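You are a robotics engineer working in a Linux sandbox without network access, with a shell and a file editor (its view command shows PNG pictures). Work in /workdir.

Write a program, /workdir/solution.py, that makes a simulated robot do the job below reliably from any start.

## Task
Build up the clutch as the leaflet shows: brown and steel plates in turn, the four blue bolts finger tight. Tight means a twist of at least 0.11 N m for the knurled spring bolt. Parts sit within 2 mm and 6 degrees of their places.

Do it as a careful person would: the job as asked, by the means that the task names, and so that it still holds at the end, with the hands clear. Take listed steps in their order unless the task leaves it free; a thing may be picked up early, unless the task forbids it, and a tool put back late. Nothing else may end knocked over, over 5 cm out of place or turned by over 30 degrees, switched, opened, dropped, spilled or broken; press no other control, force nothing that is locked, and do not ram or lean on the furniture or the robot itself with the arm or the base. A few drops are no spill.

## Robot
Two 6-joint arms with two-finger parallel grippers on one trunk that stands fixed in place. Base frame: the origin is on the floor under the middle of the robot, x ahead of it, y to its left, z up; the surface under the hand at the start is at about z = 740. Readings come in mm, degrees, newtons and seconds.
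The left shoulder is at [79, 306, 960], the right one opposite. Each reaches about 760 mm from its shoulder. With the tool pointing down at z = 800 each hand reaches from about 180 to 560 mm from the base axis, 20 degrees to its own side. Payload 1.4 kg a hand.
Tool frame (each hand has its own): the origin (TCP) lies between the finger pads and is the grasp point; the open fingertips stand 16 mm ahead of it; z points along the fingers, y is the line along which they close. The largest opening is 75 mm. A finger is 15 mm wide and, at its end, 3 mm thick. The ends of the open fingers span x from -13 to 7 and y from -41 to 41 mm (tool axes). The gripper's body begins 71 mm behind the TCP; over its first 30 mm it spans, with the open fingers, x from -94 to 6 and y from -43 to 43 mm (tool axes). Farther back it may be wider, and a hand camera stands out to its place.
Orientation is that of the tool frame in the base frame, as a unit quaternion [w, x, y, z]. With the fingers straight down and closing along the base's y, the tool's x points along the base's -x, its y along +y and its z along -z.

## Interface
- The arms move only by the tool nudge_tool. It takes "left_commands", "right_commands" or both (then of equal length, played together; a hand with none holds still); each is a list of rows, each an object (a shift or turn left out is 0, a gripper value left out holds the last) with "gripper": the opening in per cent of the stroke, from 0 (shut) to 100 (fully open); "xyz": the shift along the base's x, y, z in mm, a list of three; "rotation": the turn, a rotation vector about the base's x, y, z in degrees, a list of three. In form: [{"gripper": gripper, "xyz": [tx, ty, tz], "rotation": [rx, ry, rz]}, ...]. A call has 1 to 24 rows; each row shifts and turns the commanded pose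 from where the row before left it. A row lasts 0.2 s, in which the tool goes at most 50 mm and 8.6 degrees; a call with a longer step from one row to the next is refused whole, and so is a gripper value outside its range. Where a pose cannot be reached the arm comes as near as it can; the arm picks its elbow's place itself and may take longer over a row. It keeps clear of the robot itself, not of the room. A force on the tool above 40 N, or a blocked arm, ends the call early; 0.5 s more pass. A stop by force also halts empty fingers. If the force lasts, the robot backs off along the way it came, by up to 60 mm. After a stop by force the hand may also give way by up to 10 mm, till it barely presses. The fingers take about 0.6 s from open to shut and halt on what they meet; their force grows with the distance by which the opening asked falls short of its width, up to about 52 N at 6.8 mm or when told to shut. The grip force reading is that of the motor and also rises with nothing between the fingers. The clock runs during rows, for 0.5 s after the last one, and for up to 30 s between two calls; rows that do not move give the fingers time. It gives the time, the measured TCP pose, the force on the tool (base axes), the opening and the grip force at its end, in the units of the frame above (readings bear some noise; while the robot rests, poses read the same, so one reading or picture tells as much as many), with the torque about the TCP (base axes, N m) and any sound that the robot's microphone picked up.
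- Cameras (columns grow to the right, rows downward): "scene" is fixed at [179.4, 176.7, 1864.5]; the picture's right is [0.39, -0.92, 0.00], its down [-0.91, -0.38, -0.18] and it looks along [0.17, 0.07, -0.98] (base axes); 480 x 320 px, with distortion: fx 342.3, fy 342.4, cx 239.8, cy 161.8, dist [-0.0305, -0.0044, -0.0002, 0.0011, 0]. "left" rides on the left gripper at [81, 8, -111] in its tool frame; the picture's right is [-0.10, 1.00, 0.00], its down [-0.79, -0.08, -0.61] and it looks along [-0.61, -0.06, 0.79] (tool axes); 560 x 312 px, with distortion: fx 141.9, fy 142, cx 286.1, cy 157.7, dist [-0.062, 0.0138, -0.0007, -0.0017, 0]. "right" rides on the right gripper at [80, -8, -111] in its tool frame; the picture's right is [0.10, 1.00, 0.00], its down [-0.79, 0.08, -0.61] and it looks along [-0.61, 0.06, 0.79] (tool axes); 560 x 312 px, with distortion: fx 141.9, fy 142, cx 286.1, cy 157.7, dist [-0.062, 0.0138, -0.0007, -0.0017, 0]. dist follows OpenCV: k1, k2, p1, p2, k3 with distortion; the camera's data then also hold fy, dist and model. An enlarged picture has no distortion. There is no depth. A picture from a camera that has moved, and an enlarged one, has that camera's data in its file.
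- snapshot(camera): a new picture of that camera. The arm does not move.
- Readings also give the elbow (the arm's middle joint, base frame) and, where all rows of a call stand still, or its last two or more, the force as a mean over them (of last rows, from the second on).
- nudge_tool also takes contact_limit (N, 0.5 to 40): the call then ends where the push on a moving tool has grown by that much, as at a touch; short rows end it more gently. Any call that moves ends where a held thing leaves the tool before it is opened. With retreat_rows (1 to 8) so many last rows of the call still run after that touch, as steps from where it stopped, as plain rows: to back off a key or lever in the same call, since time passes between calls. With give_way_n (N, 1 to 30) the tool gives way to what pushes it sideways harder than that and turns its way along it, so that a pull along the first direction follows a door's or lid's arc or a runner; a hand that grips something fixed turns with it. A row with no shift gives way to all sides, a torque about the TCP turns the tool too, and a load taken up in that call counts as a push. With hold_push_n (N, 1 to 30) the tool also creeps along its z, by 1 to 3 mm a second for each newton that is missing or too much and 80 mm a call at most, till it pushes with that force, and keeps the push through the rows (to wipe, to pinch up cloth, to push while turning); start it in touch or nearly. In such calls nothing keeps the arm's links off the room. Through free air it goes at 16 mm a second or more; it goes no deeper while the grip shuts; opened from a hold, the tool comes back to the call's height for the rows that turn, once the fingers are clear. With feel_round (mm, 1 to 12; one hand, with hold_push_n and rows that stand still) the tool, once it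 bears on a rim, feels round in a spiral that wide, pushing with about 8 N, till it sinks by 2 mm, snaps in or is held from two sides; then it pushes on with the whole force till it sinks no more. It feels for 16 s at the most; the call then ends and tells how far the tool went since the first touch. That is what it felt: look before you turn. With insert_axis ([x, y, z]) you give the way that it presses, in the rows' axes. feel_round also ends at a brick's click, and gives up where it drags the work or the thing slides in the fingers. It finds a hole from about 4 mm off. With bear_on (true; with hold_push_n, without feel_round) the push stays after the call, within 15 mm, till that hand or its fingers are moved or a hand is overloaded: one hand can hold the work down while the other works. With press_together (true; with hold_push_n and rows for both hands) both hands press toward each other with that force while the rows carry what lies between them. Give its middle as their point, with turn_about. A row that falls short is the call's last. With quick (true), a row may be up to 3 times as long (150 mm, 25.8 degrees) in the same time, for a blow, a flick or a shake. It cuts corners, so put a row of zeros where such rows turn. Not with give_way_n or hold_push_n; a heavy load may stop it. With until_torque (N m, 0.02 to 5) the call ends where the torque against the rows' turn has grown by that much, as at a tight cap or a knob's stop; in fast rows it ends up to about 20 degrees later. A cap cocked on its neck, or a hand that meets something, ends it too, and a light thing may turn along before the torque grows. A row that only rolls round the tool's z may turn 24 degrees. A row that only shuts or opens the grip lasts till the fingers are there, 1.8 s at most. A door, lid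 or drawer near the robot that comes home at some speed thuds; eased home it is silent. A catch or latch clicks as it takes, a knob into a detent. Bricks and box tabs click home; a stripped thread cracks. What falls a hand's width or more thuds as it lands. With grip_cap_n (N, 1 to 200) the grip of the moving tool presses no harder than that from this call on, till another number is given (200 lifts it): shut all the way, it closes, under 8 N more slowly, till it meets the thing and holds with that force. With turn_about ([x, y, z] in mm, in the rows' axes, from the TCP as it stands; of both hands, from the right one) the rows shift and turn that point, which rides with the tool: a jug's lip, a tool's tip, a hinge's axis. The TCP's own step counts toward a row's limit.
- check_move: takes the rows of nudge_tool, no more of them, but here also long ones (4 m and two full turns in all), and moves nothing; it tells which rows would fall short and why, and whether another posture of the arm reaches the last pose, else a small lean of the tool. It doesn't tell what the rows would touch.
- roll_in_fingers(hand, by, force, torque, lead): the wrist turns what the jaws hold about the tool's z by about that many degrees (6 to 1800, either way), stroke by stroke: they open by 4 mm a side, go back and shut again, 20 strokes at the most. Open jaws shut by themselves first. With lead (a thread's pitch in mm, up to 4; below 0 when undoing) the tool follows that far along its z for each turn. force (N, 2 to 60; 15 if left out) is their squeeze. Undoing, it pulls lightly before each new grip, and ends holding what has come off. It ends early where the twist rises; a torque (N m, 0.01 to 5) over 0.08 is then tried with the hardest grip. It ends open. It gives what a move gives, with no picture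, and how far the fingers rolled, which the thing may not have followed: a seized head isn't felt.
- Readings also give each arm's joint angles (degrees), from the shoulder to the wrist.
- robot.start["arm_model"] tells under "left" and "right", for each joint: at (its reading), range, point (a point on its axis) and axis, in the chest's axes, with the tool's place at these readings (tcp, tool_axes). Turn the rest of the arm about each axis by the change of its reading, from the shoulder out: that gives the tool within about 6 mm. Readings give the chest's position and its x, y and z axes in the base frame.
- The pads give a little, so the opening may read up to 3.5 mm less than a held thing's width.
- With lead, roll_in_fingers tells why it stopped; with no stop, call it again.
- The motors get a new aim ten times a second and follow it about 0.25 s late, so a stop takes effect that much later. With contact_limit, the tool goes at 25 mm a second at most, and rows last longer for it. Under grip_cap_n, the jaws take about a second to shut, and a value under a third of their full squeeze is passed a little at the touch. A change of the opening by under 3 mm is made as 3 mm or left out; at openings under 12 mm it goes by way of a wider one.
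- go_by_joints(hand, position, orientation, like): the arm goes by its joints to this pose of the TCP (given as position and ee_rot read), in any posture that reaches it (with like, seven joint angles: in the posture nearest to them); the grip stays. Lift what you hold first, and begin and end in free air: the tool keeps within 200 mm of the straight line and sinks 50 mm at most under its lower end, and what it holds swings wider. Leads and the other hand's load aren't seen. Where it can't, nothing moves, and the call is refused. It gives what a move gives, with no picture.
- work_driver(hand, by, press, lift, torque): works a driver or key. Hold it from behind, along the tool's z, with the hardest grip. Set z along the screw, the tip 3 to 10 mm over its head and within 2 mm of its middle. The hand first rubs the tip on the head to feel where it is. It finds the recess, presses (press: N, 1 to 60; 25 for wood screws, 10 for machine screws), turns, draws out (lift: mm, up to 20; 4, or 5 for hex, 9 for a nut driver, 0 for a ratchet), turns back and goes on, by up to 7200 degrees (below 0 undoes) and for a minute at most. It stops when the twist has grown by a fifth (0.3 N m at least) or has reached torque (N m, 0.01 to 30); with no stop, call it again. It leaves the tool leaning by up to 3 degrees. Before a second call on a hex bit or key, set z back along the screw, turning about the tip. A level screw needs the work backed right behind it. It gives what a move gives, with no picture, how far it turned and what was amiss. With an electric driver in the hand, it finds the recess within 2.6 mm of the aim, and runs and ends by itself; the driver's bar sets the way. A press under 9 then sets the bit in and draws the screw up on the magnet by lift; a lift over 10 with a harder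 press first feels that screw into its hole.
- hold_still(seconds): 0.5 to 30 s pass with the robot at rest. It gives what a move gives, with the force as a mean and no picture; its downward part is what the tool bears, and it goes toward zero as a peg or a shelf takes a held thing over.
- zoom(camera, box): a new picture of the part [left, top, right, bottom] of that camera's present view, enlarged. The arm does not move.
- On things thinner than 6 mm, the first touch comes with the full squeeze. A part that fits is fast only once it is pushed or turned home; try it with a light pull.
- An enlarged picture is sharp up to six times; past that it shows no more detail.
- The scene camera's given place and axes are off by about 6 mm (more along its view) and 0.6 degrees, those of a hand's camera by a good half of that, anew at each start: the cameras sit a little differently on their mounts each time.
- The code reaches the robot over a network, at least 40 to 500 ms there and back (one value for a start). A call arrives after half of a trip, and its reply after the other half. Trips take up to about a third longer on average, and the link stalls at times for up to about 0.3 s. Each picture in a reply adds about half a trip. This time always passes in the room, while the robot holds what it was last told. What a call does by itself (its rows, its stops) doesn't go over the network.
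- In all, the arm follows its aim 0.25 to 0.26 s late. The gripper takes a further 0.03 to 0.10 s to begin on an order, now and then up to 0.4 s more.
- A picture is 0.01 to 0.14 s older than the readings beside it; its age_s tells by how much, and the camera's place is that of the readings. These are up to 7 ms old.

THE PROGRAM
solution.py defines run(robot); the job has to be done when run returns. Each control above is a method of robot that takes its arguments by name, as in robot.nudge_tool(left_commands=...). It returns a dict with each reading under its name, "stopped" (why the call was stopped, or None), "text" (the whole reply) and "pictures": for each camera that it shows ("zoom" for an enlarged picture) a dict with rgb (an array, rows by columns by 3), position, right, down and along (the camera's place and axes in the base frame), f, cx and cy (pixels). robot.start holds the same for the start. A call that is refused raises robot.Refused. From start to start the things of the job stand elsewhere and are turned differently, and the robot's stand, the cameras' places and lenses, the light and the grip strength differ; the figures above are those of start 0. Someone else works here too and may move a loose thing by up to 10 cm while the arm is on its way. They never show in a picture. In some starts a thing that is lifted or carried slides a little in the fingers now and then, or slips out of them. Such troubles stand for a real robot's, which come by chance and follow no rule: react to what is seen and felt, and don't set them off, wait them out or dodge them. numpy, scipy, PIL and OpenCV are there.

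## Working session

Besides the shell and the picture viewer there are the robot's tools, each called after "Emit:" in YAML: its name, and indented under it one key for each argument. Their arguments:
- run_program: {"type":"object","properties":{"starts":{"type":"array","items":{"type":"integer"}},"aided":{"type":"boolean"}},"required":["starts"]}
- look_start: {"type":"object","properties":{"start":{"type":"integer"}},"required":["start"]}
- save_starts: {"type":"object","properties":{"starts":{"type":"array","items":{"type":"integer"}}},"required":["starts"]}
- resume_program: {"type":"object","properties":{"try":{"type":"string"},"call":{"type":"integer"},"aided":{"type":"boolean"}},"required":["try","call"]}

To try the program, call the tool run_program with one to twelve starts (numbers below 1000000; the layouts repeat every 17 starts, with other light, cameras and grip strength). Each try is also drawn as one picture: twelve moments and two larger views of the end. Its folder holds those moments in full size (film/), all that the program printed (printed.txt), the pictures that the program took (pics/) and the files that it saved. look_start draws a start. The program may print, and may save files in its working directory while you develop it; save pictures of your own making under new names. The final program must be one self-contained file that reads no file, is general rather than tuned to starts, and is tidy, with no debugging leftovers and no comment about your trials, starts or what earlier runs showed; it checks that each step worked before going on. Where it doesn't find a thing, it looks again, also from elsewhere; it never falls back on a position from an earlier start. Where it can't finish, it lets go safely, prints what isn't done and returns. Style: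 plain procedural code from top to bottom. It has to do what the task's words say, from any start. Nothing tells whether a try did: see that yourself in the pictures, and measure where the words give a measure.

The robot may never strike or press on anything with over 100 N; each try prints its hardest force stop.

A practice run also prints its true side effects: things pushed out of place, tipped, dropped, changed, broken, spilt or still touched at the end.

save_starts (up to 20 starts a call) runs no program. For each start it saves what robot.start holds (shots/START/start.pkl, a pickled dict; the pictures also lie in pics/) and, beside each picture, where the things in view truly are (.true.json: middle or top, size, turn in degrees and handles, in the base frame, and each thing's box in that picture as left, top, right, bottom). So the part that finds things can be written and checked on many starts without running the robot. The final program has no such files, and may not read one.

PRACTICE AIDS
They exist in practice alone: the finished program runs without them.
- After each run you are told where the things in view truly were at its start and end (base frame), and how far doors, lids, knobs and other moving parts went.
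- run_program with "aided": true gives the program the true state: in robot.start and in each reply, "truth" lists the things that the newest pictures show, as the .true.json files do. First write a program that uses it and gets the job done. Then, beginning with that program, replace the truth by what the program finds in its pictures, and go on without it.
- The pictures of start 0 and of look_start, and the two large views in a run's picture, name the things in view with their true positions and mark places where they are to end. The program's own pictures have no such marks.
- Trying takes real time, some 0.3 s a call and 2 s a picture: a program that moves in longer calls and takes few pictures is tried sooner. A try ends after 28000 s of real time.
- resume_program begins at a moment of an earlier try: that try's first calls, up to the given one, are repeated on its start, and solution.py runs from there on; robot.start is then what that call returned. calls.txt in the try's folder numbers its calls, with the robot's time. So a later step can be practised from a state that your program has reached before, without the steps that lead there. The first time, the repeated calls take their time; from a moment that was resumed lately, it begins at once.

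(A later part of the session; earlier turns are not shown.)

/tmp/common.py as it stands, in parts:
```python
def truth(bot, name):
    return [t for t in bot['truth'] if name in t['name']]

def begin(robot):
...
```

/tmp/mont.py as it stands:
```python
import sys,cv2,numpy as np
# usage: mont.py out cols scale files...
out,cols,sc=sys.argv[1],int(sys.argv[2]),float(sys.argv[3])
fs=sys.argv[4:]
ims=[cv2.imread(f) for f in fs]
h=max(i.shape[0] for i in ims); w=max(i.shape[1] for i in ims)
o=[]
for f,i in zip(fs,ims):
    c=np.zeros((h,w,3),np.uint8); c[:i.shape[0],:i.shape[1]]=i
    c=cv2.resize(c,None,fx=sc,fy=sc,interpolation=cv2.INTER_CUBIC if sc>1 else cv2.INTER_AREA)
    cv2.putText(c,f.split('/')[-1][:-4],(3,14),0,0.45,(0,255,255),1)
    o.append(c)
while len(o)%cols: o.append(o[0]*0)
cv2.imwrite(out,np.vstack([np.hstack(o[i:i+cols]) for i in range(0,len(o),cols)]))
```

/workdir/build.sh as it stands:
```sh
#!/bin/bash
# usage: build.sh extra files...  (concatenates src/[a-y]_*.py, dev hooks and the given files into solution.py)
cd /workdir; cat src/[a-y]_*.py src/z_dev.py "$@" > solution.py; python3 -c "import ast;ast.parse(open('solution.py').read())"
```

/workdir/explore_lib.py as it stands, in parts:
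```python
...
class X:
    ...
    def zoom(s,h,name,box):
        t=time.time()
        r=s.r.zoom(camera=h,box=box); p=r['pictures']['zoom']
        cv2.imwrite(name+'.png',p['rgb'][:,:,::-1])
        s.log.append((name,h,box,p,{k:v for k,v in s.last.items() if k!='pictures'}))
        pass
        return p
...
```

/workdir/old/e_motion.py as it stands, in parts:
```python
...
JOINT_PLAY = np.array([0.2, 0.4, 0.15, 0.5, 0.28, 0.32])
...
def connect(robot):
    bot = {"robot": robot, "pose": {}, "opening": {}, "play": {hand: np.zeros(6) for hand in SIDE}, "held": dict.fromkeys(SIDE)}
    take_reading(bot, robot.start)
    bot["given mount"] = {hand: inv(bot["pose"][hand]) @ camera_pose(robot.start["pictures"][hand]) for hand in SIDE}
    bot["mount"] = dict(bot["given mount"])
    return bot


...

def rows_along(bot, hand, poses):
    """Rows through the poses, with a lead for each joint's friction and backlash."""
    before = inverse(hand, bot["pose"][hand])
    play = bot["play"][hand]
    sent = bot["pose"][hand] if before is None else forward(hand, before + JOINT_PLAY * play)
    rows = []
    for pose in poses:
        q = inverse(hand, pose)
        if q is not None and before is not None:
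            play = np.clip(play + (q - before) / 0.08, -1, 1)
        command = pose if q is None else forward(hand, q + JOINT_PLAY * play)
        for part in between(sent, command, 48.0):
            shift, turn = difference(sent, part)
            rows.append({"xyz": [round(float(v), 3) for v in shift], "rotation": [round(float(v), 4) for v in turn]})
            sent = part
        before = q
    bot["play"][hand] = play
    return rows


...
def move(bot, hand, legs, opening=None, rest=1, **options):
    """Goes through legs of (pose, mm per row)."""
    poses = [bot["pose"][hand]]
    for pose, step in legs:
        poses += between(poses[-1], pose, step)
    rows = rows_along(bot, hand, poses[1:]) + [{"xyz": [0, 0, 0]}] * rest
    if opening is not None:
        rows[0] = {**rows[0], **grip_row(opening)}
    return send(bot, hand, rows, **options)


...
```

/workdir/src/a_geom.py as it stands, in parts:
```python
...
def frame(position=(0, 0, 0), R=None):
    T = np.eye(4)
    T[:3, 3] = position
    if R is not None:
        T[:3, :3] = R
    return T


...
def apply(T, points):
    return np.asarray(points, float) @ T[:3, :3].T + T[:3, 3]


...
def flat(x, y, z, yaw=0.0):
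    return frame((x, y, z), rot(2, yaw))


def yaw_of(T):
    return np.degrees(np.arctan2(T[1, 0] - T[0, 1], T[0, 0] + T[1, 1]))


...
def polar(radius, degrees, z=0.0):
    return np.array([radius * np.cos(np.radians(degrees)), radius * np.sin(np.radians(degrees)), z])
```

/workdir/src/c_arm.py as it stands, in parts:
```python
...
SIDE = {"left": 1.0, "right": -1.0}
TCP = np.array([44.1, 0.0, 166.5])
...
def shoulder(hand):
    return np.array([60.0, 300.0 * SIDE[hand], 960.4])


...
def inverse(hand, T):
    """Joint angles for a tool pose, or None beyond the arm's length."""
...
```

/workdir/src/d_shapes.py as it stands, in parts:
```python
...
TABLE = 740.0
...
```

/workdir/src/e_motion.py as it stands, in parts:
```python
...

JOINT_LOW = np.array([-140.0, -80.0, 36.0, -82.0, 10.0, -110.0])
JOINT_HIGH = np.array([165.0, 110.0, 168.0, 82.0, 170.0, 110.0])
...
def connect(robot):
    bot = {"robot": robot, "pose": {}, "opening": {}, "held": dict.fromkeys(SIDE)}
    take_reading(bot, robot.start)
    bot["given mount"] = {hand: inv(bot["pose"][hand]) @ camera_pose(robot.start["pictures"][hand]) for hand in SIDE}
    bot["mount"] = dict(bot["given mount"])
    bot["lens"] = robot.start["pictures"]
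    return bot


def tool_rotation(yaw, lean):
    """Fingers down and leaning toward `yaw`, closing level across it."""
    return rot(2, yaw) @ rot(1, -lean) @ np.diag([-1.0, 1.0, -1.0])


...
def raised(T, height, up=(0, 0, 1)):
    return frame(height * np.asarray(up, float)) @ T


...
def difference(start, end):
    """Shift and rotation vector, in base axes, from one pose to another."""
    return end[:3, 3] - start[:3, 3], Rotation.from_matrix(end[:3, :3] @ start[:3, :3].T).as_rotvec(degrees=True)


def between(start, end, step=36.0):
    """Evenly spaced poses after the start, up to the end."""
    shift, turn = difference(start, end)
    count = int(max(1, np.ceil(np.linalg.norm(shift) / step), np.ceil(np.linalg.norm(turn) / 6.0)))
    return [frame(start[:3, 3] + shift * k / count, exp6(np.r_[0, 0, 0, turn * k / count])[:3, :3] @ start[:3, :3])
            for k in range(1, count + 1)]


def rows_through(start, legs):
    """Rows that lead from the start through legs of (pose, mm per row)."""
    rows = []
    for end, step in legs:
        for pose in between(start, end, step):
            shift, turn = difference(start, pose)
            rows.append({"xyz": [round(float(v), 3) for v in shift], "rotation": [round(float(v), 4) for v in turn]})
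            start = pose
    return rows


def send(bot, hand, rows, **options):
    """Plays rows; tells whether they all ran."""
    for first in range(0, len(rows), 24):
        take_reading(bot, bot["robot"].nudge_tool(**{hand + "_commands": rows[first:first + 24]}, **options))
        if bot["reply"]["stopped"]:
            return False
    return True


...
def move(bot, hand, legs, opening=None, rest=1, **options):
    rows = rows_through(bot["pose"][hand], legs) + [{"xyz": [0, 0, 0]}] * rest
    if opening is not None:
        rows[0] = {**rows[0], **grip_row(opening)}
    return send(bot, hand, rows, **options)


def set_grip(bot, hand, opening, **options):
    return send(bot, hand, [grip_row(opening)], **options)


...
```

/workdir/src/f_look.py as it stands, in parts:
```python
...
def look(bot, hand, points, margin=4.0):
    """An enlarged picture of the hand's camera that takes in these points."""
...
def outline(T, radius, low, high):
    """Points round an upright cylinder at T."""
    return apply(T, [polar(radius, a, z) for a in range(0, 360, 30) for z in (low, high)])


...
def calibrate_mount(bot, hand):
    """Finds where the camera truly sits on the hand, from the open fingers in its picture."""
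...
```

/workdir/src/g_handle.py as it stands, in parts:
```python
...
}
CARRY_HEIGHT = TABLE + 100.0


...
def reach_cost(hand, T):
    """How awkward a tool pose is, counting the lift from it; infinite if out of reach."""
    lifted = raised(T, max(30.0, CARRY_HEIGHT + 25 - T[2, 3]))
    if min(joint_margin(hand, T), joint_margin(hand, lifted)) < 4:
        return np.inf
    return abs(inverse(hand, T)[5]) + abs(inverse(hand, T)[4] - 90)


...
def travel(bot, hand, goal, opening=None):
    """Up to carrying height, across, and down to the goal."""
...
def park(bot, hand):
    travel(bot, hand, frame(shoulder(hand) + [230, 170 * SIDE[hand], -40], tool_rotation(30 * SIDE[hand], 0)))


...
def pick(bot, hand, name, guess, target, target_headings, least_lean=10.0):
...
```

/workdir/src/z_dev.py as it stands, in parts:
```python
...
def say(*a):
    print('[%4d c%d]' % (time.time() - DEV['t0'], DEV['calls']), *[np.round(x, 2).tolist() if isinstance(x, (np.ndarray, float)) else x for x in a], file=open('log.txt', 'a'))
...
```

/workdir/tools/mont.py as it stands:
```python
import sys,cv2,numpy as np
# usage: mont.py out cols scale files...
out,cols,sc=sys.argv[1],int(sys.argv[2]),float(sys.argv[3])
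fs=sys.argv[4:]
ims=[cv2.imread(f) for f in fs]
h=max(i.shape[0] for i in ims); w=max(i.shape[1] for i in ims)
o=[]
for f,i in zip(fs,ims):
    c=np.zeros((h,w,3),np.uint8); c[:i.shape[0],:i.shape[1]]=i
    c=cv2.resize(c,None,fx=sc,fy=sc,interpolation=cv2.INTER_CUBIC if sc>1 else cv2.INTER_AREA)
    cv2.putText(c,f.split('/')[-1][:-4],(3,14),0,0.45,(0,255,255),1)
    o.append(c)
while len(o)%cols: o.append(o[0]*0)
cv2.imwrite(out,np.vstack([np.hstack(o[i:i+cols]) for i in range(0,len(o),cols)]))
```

View /tmp/a.png

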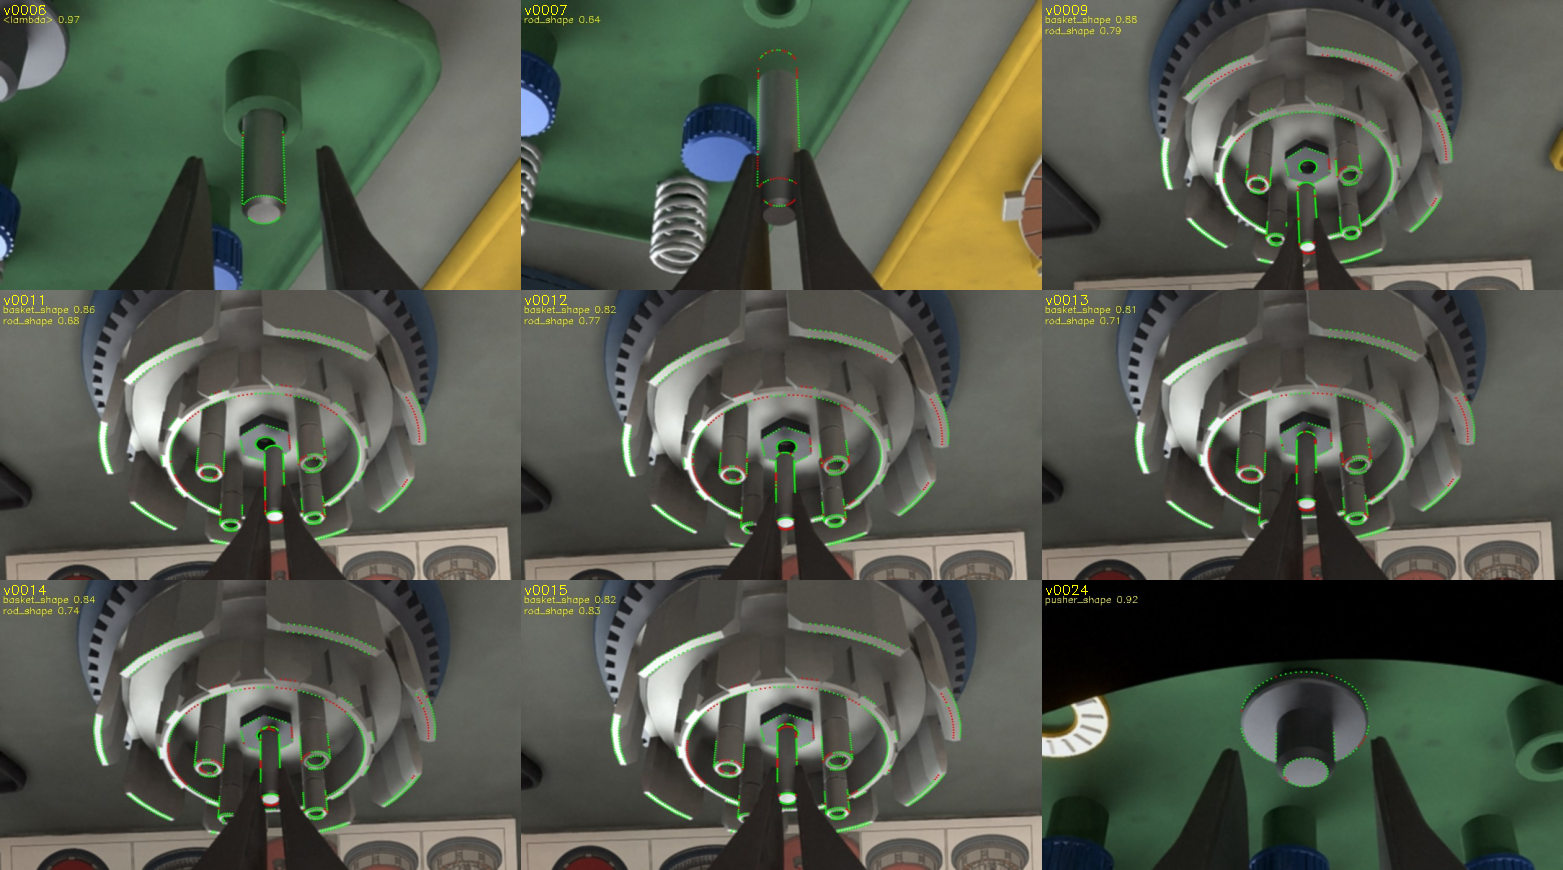

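View /tmp/b.png

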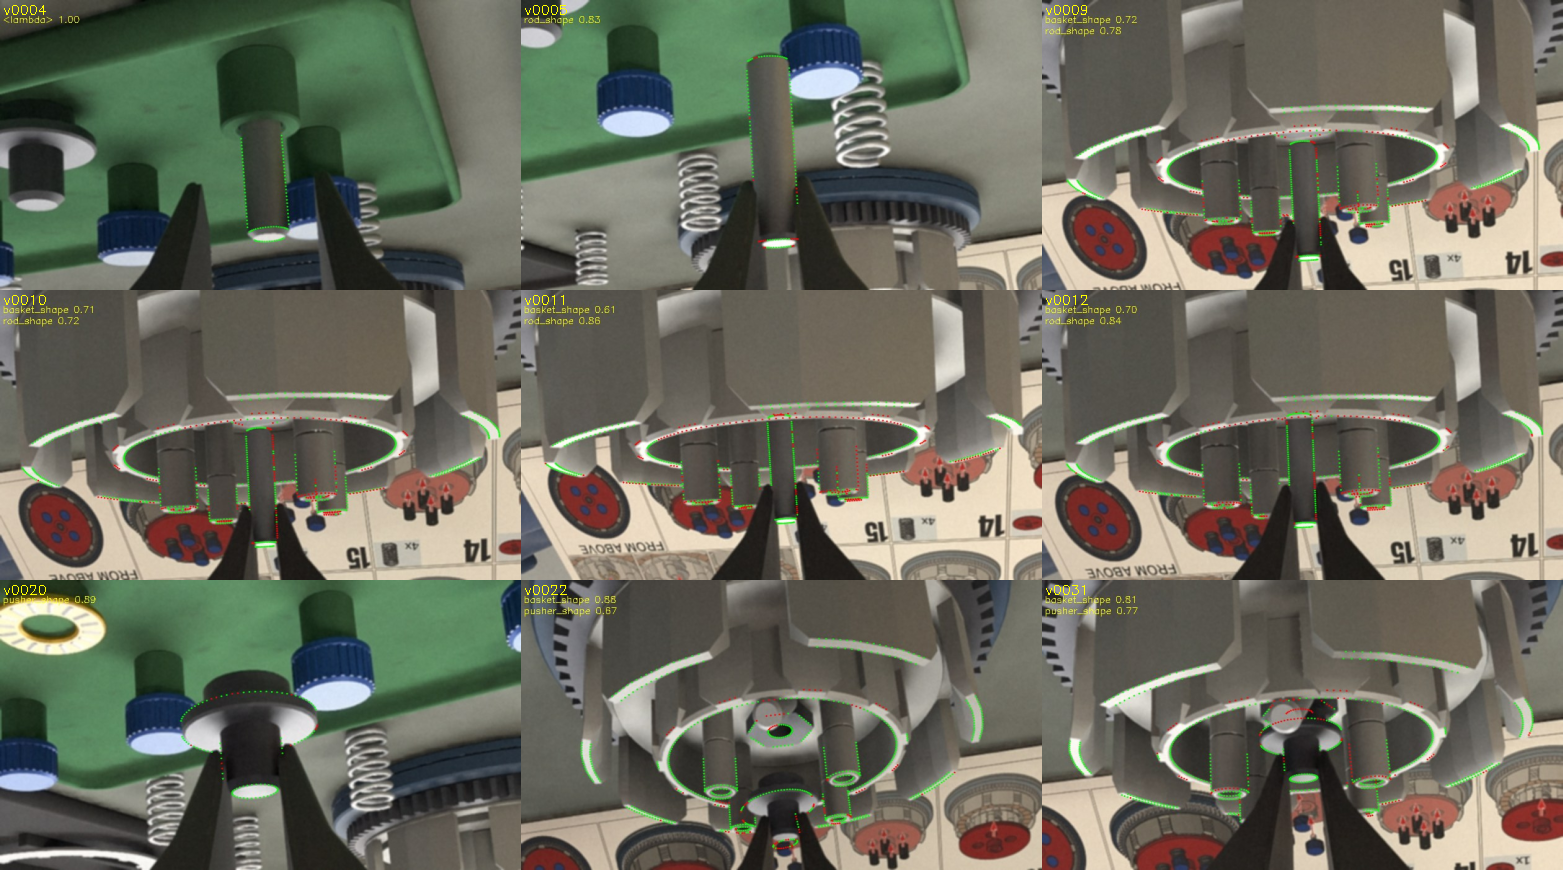

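```bash
cd /workdir && ls runs/00*/ | tr '\n' ' ' | cut -c1-1500; echo; ls /tmp/*.png /tmp/*.jpg 2>/dev/null | tr '\n' ' '; ls runs/002_start1/pics runs/003_start7/pics | tr '\n' ' '
```

```text
runs/002_start1/: pics  runs/003_start7/: basket.png black.png calls.txt film film.png green.png leaf.png leaf0.png leaf1.png leaf2.png leaf3.png leaf4.png pics printed.txt solution.py yellow.png  runs/004_start6/: calls.txt film film.png pics printed.txt solution.py  runs/005_start6/: film film.png pics printed.txt solution.py  runs/006_start6/: b1.png b2.png b2c.png b3.png b3c.png calls.txt f_open.png f_shut.png film film.png g1.png g2.png log.pkl p1.png pics printed.txt s1.png solution.py y1.png  runs/007_start6/: L.pkl calls.txt film film.png log.pkl pics printed.txt side.png side2.png side3.png side4.png solution.py  runs/008_start0/: B_01.png B_01a.png B_02.png B_02a.png B_03.png B_03a.png B_04.png B_04a.png B_05.png B_05a.png B_06.png B_06a.png B_07.png B_07a.png B_08.png B_08a.png B_09.png B_09a.png G_14.png G_14a.png G_14b.png G_15.png G_15a.png G_15b.png G_16.png G_16a.png G_16b.png G_17.png G_17a.png G_17b.png G_18.png G_18a.png G_18b.png G_19.png G_19a.png G_19b.png R_25.png R_26.png R_27.png S_20.png S_21.png S_22.png S_23.png S_24.png Y_10.png Y_11.png Y_12.png Y_13.png calls.txt film film.png log.pkl pics printed.txt solution.py  runs/009_start2/: FL0.png FL100.png FL30.png FL60.png FR0.png FR100.png FR30.png FR60.png H001_t.png H002_t.png H003_t.png H004_y+.png H005_y+.png H006_y+.png H007_y+.png H008_y+.png H009_y-.png H010_y-.png H011_y-.png H012_y-.png H013_y-.png H014_y-.png H015_y-.png H016_y-.png H017_y-.png H018_y+.png H019_y+.png H020_y+.png H021_y+.pn

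/tmp/a.png /tmp/b.png /tmp/c.png runs/002_start1/pics: 000_left.json 000_left.png 000_right.json 000_right.png 000_scene.json 000_scene.png  runs/003_start7/pics: 000_left.json 000_left.png 000_right.json 000_right.png 000_scene.json 000_scene.png 001_zoom.json 001_zoom.png 002_zoom.json 002_zoom.png 003_zoom.json 003_zoom.png 004_zoom.json 004_zoom.png 005_zoom.json 005_zoom.png 006_zoom.json 006_zoom.png 007_zoom.json 007_zoom.png 008_zoom.json 008_zoom.png 009_zoom.json 009_zoom.png 010_zoom.json 010_zoom.png 011_left.json 011_left.png 
```

```bash
cd /workdir && r=runs/003_start7; python3 tools/mont.py /tmp/a.png 3 1.0 $r/leaf.png $r/leaf0.png $r/leaf1.png $r/leaf2.png $r/leaf3.png $r/leaf4.png; python3 -c "
import cv2;print(cv2.imread('/tmp/a.png').shape)"
```

```text
(640, 1440, 3)
```

View /tmp/a.png

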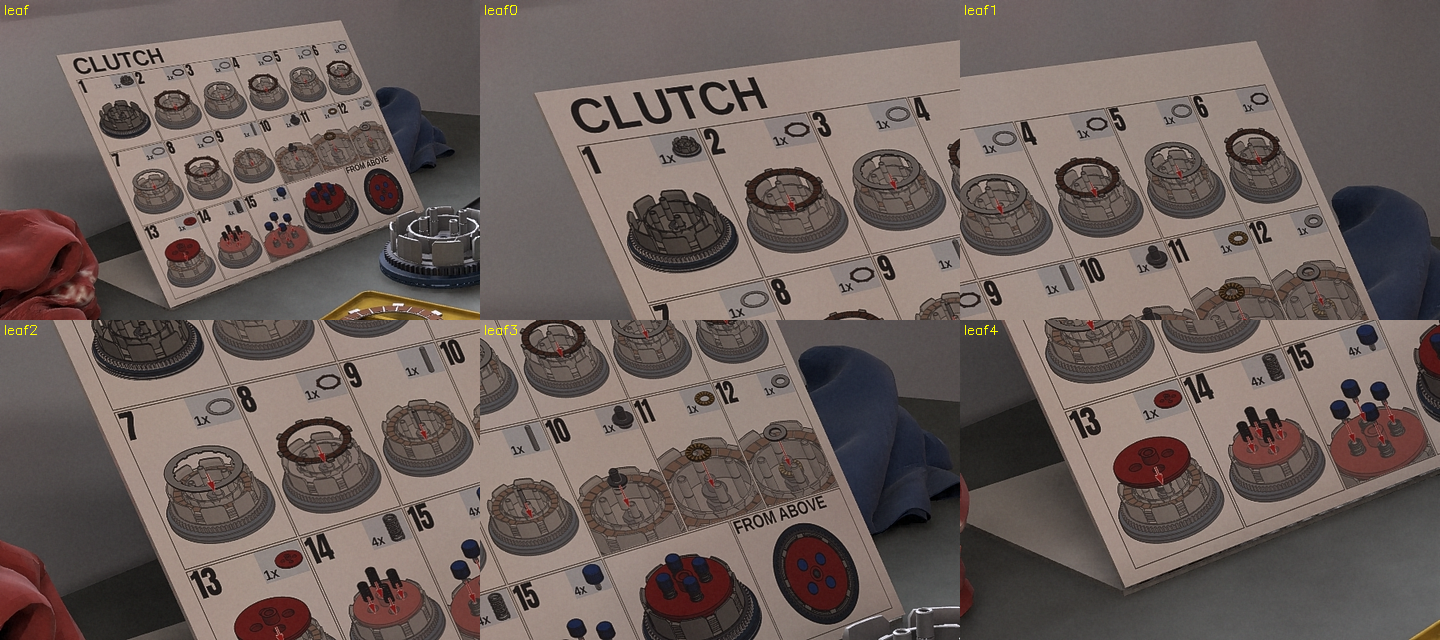

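```bash
cd /workdir
python3 - <<'EOF'
s=open('src/e_motion.py').read()
s=s.replace('JOINT_LOW =','JOINT_PLAY = np.array([0.2, 0.4, 0.15, 0.5, 0.0, 0.0])\nJOINT_LOW =')
s=s.replace('"opening": {}, ','"opening": {}, "play": {hand: np.zeros(6) for hand in SIDE}, ')
o=open('old/e_motion.py').read()
i=s.index('def rows_through'); j=s.index('def send')
s=s[:i]+o[o.index('def rows_along'):o.index('def send')]+s[j:]
s=s.replace('''    rows = rows_through(bot["pose"][hand], legs) + [{"xyz": [0, 0, 0]}] * rest
''','''    """Goes through legs of (pose, mm per row)."""
    poses = [bot["pose"][hand]]
    for pose, step in legs:
        poses += between(poses[-1], pose, step)
    rows = rows_along(bot, hand, poses[1:]) + [{"xyz": [0, 0, 0]}] * rest
''')
open('src/e_motion.py','w').write(s)
s=open('src/g_handle.py').read()
s=s.replace('''    return abs(inverse(hand, T)[5]) + abs(inverse(hand, T)[4] - 90)''','''    crowding = max(0.0, 150 - np.linalg.norm((apply(T, CAMERA_PLACE) - shoulder(hand))[:2]))
    return abs(inverse(hand, T)[5]) + abs(inverse(hand, T)[4] - 90) + 3 * crowding''')
s=s.replace('CARRY_HEIGHT = TABLE + 100.0','CARRY_HEIGHT = TABLE + 100.0\nCAMERA_PLACE = np.array([81.0, 0.0, -111.0])')
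open('src/g_handle.py','w').write(s)
EOF
cat > /tmp/run7.py <<'EOF'

def show(bot, hand, name, radius):
    other = 'right' if hand == 'left' else 'left'; s = SIDE[hand]
    for k, lean in enumerate((75, 45, 10)):
        H = frame((400, 30 * s, 930), tool_rotation(-65 * s, lean))
        if k == 0:
            travel(bot, hand, frame((400, 130 * s, 930), tool_rotation(-65 * s, 30)))
            travel(bot, other, frame((370, -110 * s, 880), tool_rotation(75 * s, 62)), 75)
        move(bot, hand, [(H, 30)], rest=4)
        P = bot['pose'][hand] @ bot['held'][hand]['pose']
        v = look(bot, other, outline(P, radius, -radius / 2, radius / 2 + 15))
        pickle.dump(dict(view={k: v[k] for k in ('image', 'f', 'centre', 'camera')}, P=P, H=bot['pose'][hand]), open('%s%d.pkl' % (name, k), 'wb'))
        cv2.imwrite('%s%d.jpg' % (name, k), np.clip(v['image'], 0, 255).astype(np.uint8)[:, :, ::-1])
    park(bot, other)

def run(robot):
    bot = begin(robot); hand = 'left'; W = bot['basket'][hand]
    for bearing in (-45, 0, 45):
        for lean in (5, 20, 40):
            S = shoulder(hand); poses = [frame(np.r_[S[:2], 760] + polar(d, bearing), tool_rotation(bearing, lean)) for d in range(360, 150, -10)]
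            rows = []; a = bot['pose'][hand]
            for p in [raised(poses[0], 150)] + poses:
                sh, tu = difference(a, p); a = p; rows.append({'xyz': sh.round(3).tolist(), 'rotation': tu.round(3).tolist()})
            say(bearing, lean, robot.check_move(left_commands=rows)['text'][:330])
    travel(bot, hand, frame((560, 330, 900), tool_rotation(0, 40)))
    p = robot.snapshot(camera='left')['pictures']['left']; cv2.imwrite('leaf.jpg', p['rgb'][:, :, ::-1])
    for i, x in enumerate(range(110, 400, 85)):
        for j, y in enumerate(range(90, 240, 48)):
            cv2.imwrite('leaf%d%d.jpg' % (j, i), robot.zoom(camera='left', box=[x, y, x + 100, y + 56])['pictures']['zoom']['rgb'][::-1, ::-1, ::-1])
    plan = pick(bot, hand, 'pusher', bot['where']['pusher'], W @ flat(0, 0, 30), (0, 90), 10)
    show(bot, hand, 'pusher', 25)
    travel(bot, hand, frame((420, 420, 860), tool_rotation(20, 10))); move(bot, hand, [(frame((390, 440, 775), tool_rotation(20, 10)), 10)]); set_grip(bot, hand, 30); bot['held'][hand] = None
    plan = pick(bot, hand, 'bolt', bot['where']['bolt'][1], W @ flat(0, 0, 70), (0, 5), 10)
    show(bot, hand, 'bolt', 25)
    park(bot, 'left'); hand = 'right'
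    bot['mount'][hand], share = calibrate_mount(bot, hand); say('mount', share)
    r = truth(bot, 'red')[0]; R = flat(*r['centre'][:2], 744, r['yaw'] + 90)
    plan = pick(bot, hand, 'red plate', R, R, (0, 5), 10)
    show(bot, hand, 'red', 65)
EOF
./build.sh /tmp/common.py /tmp/run7.py
```

```text
(no output)
```

Emit:
run_program:
  starts: [0]
  aided: true

```text
start 0: the program crashed; ended at 53 s after 48 calls; force stops 0; side effects: none; picture: runs/018_start0/film.png
truly, at the start (base frame, mm): clutch basket on its stand middle [499.0, 291.0, 773.0], turned -92.0 degrees; brown friction plate middle [469.0, 674.0, 752.0], turned -68.0 degrees; steel drive plate middle [477.0, 47.0, 752.0], turned -90.0 degrees; brown friction plate middle [468.0, 520.0, 752.0], turned -68.0 degrees; steel drive plate middle [323.0, 47.0, 752.0], turned -90.0 degrees; brown friction plate middle [315.0, 675.0, 752.0], turned -68.0 degrees; steel drive plate middle [323.0, -107.0, 752.0], turned -90.0 degrees; brown friction plate middle [314.0, 521.0, 752.0], turned -68.0 degrees; clutch push rod middle [271.0, 372.0, 762.0], turned -97.0 degrees; clutch pusher middle [264.0, 321.0, 754.0], turned -97.0 degrees; needle thrust bearing middle [258.0, 269.0, 752.0], turned -97.0 degrees; thrust washer middle [251.0, 217.0, 752.0], turned -97.0 degrees; red pressure plate middle [477.0, -107.0, 761.0], turned -90.0 degrees; clutch spring middle [358.0, 361.0, 759.0], turned -97.0 degrees; clutch spring middle [352.0, 310.0, 759.0], turned -97.0 degrees; clutch spring middle [345.0, 258.0, 759.0], turned -97.0 degrees
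truly, at the end (base frame, mm): clutch basket on its stand middle [499.0, 291.0, 773.0], turned -92.0 degrees; brown friction plate middle [469.0, 674.0, 752.0], turned -68.0 degrees; steel drive plate middle [477.0, 47.0, 752.0], turned -90.0 degrees; brown friction plate middle [468.0, 520.0, 752.0], turned -68.0 degrees; steel drive plate middle [323.0, 47.0, 752.0], turned -90.0 degrees; brown friction plate middle [315.0, 675.0, 752.0], turned -68.0 degrees; steel drive plate middle [323.0, -107.0, 752.0], turned -90.0 degrees; brown friction plate middle [314.0, 521.0, 752.0], turned -68.0 degrees; clutch pusher middle [265.0, 321.0, 754.0], turned -102.0 degrees; red pressure plate middle [477.0, -107.0, 761.0], turned -90.0 degrees; clutch spring middle [358.0, 361.0, 759.0], turned -97.0 degrees; clutch spring middle [352.0, 310.0, 759.0], turned -97.0 degrees; clutch spring middle [345.0, 258.0, 759.0], turned -97.0 degrees; clutch spring middle [339.0, 206.0, 759.0], turned -97.0 degrees; knurled spring bolt middle [315.0, 367.0, 757.0], turned -97.0 degrees; knurled spring bolt middle [308.0, 315.0, 757.0], turned -97.0 degrees
Traceback (most recent call last):
  File "solution.py", line 947, in run
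    show(bot, hand, 'pusher', 25)
    ~~~~^^^^^^^^^^^^^^^^^^^^^^^^^
  File "solution.py", line 926, in show
    P = bot['pose'][hand] @ bot['held'][hand]['pose']
                            ~~~~~~~~~~~~~~~~~^^^^^^^^
TypeError: 'NoneType' object is not subscriptable
```

```bash
cd /workdir; cat runs/018_start0/log.txt; ls runs/018_start0 | tr '\n' ' '
```

```text
[   1 c1] mount 0.8 [4.32, -3.5, -3.12, 0.13, -0.06, -0.04]
[   6 c2] -45 5 left hand would fall short: row 14, 15, 16, 17, 18, 19, 20, 21, 22 (row 14: the arm would meet the robot's body; short by 7.0 mm and 0.0 degrees; no clear posture reaches the last pose from here)
[   7 c2] -45 20 left hand would fall short: row 10, 11, 12, 13, 14, 15, 16, 17, 18, 19, 20, 21, 22 (row 10: the arm would meet the robot's body; short by 6.0 mm and 0.0 degrees; no clear posture reaches the last pose from here)
[   8 c2] -45 40 left hand would fall short: row 8, 9, 10, 11, 12, 13, 14, 15, 16, 17, 18, 19, 20, 21, 22 (row 8: the arm would meet the robot's body; short by 5.0 mm and 0.0 degrees; no clear posture reaches the last pose from here)
[   8 c2] 0 5 left hand would fall short: row 19, 20, 21, 22 (row 19: the arm would meet the robot's body; short by 13.0 mm and 0.0 degrees; no clear posture reaches the last pose from here; it does with the tool turned by [-11.0, 11.0, -1.0] degrees about the base axes)
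[   9 c2] 0 20 left hand would fall short: row 14, 15, 16, 17, 18, 19, 20, 21, 22 (row 14: the arm would meet the robot's body; short by 4.0 mm and 0.0 degrees; no clear posture reaches the last pose from here; it does with the tool turned by [0.0, 30.0, 0.0] degrees about the base axes)
[   9 c2] 0 40 left hand would fall short: row 13, 14, 15, 16, 17, 18, 19, 20, 21, 22 (row 13: the arm would meet the robot's body; short by 11.0 mm and 0.0 degrees; no clear posture reaches the last pose from here)
[  10 c2] 45 5 left hand would fall short: row 13, 14, 15, 16, 17, 18, 19, 20, 21, 22 (row 13: the arm would meet the robot's body; short by 8.0 mm and 0.0 degrees; no clear posture reaches the last pose from here; it does with the tool turned by [-30.0, 0.0, -2.0] degrees about the base axes)
[  11 c2] 45 20 left hand would fall short: row 9, 10, 11, 12, 13, 14, 15, 16, 17, 18, 19, 20, 21, 22 (row 9: the arm would meet the robot's body; short by 12.0 mm and 0.0 degrees; no clear posture reaches the last pose from here)
[  11 c2] 45 40 left hand would fall short: row 7, 8, 9, 10, 11, 12, 13, 14, 15, 16, 17, 18, 19, 20, 21, 22 (row 7: the arm would meet the robot's body; short by 11.0 mm and 0.0 degrees; no clear posture reaches the last pose from here)
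[  38 c5] found pusher 0.8 [-2.21, -2.71, -8.28, -1.17, 3.04, -0.0]
[  38 c5] plan 10.0 49.96 -50.0
[  42 c7]    part 0.69 4.49
[  42 c7]    steer 0.0 aside [-1.72, 2.01, 0.2] above 15.6 turn 1.32
[  46 c9]    part 0.43 5.4
[  46 c9]    steer 0.0 aside [-3.44, -3.61, 0.1] above -3.61 turn 0.84
[  53 c11]    part 0.69 4.69
[  53 c11]    steer 0.0 aside [3.22, 1.65, -0.06] above 0.11 turn 2.01
[  58 c13]    part 0.67 4.1
[  58 c13]    steer 0.0 aside [-4.13, 0.23, 0.24] above 2.82 turn 1.5
[  62 c15]    part 0.48 4.64
[  62 c15]    steer 0.0 aside [-2.33, 4.6, 0.27] above -0.63 turn 2.38
[  70 c17]    part 0.39 5.15
calls.txt film film.png leaf.jpg leaf00.jpg leaf01.jpg leaf02.jpg leaf03.jpg leaf10.jpg leaf11.jpg leaf12.jpg leaf13.jpg leaf20.jpg leaf21.jpg leaf22.jpg leaf23.jpg leaf30.jpg leaf31.jpg leaf32.jpg leaf33.jpg log.txt pics printed.txt solution.py v0002.jpg v0003.jpg v0004.jpg v0005.jpg v0006.jpg v0007.jpg v0008.jpg 
```

```bash
cd /workdir && r=runs/018_start0; python3 tools/mont.py /tmp/a.png 3 0.6 $r/v000[2-7].jpg $r/leaf.jpg;  python3 tools/mont.py /tmp/b.png 3 0.9 $r/leaf1[321].jpg $r/leaf2[321].jpg $r/leaf3[321].jpg
```

```text
(no output)
```

View /tmp/a.png

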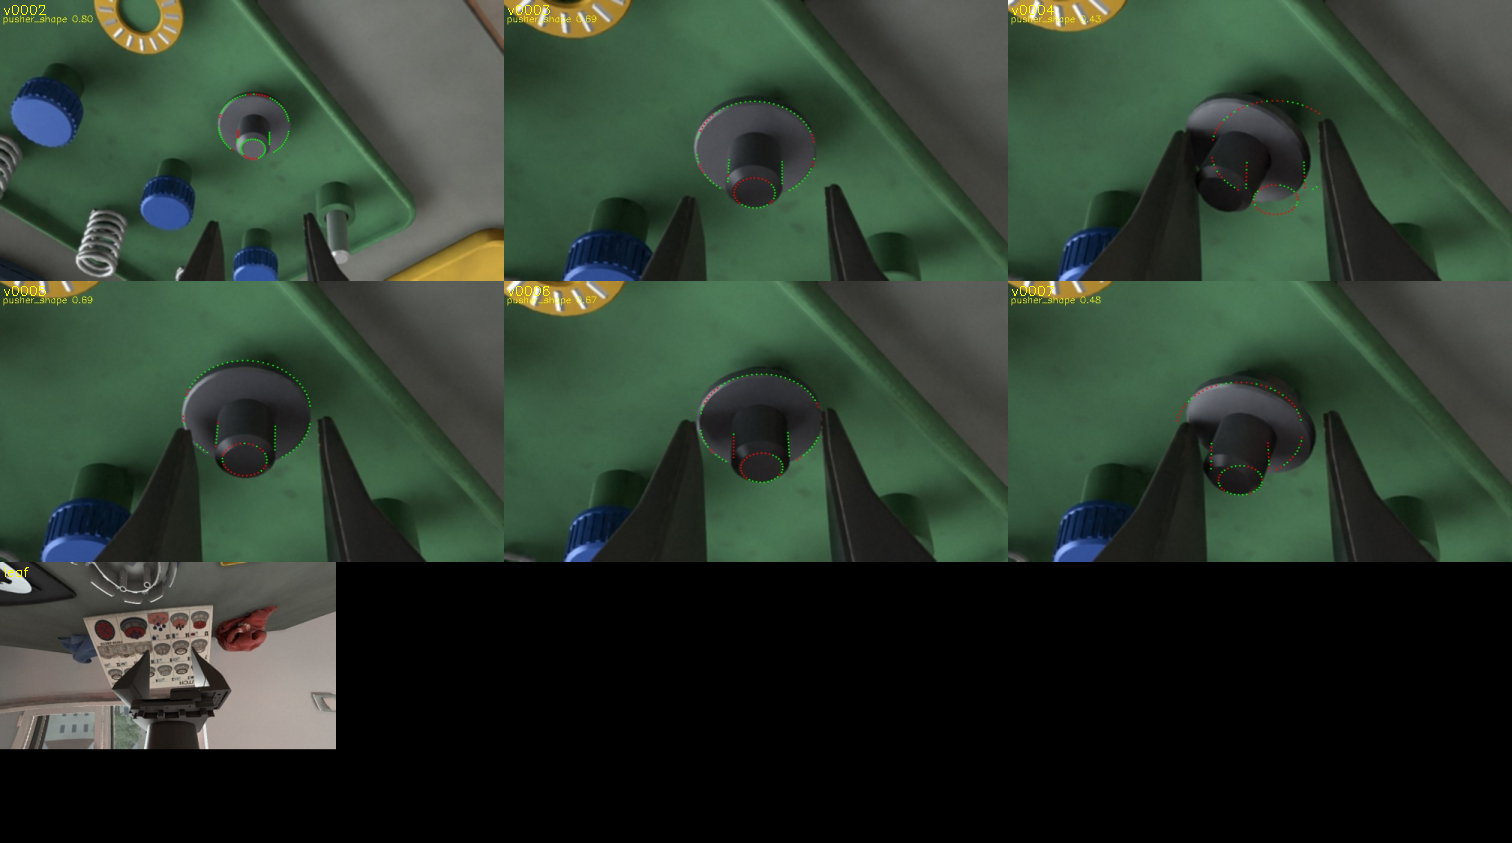

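View /tmp/b.png

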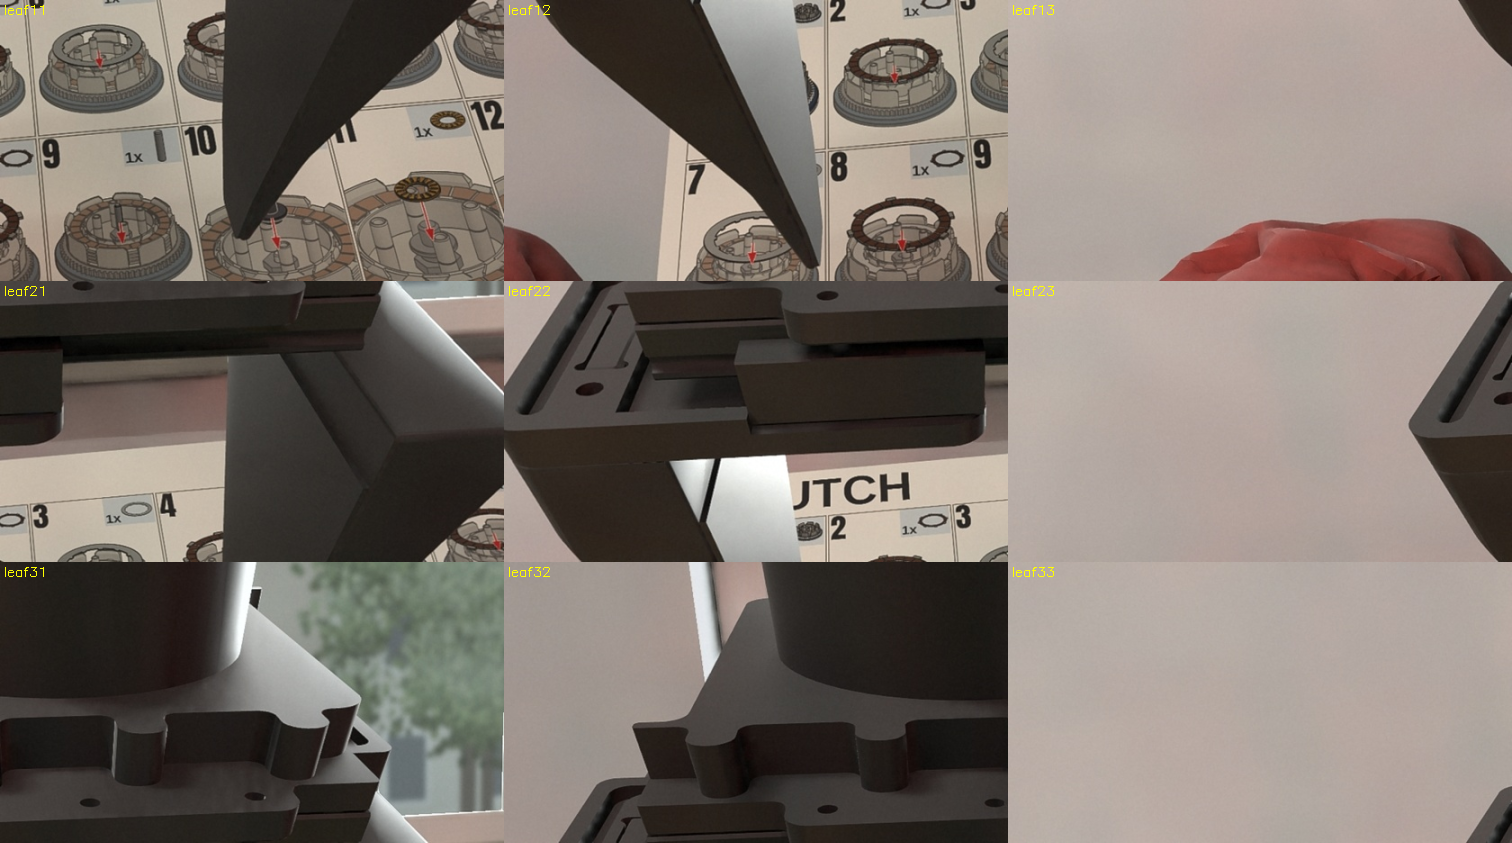

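```bash
cd /workdir
cat > /tmp/run8.py <<'EOF'

def run(robot):
    bot = begin(robot); hand = 'left'; log = []
    P = bot['where']; C = (P['bolt'][1][:3, 3] + P['bolt'][2][:3, 3]) / 2
    def shoot(name, T, pts):
        v = look(bot, hand, pts); log.append(dict(name=name, rgb=bot['last']['rgb'], f=v['f'], cx=v['centre'][0], cy=v['centre'][1], camera=v['camera'], guess=T, tool=bot['pose'][hand], mount=bot['mount'][hand], opening=bot['opening'][hand]))
    zoom = robot.zoom
    def keep(**k):
        r = zoom(**k); bot['last'] = r['pictures']['zoom']; return r
    class Wrap:
        def __getattr__(s, n): return keep if n == 'zoom' else getattr(robot, n)
    bot['robot'] = Wrap()
    u = P['rod'][:3, 3] - P['pusher'][:3, 3]; tray = flat(C[0], C[1], 740, np.degrees(np.arctan2(u[1], u[0])) - 90)
    spots = [('rod', P['rod'], 60), ('pusher', P['pusher'], 45), ('bearing', P['bearing'], 40), ('washer', P['washer'], 40), ('bolt', P['bolt'][2], 35)]
    spots += [('spring', flat(*t['centre'][:2], t['foot_top_z'][0], t['yaw']), 50) for t in truth(bot, 'spring')[:2]]
    for lean in (10, 24, 38):
        for name, T, h in spots:
            options = [(reach_cost(hand, raised(T, h) @ frame((0, 0, 0), tool_rotation(a - yaw_of(T), lean))), a) for a in range(-70, 71, 10)]
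            options = [(c + 4 * max(0, 190 - apply(frame(T[:3, 3], tool_rotation(a, lean)), CAMERA_PLACE)[0]), a) for c, a in options]
            c, a = min(options)
            if c > 160: continue
            G = frame(raised(T, h)[:3, 3], tool_rotation(a, lean))
            move(bot, hand, [(raised(bot['pose'][hand], 25), 36), (raised(G, 25), 36), (G, 12)], 50, rest=3)
            shoot(name, T, outline(T, 32, -8, 36))
            shoot('tray', tray, apply(tray, [(x, y, 0) for x in (-80, 80) for y in (-115, 115)]))
            shoot('half', tray, outline(T, 70, -8, 36))
    pickle.dump(log, open('log.pkl', 'wb'))
EOF
./build.sh /tmp/common.py /tmp/run8.py
```

```text
(no output)
```

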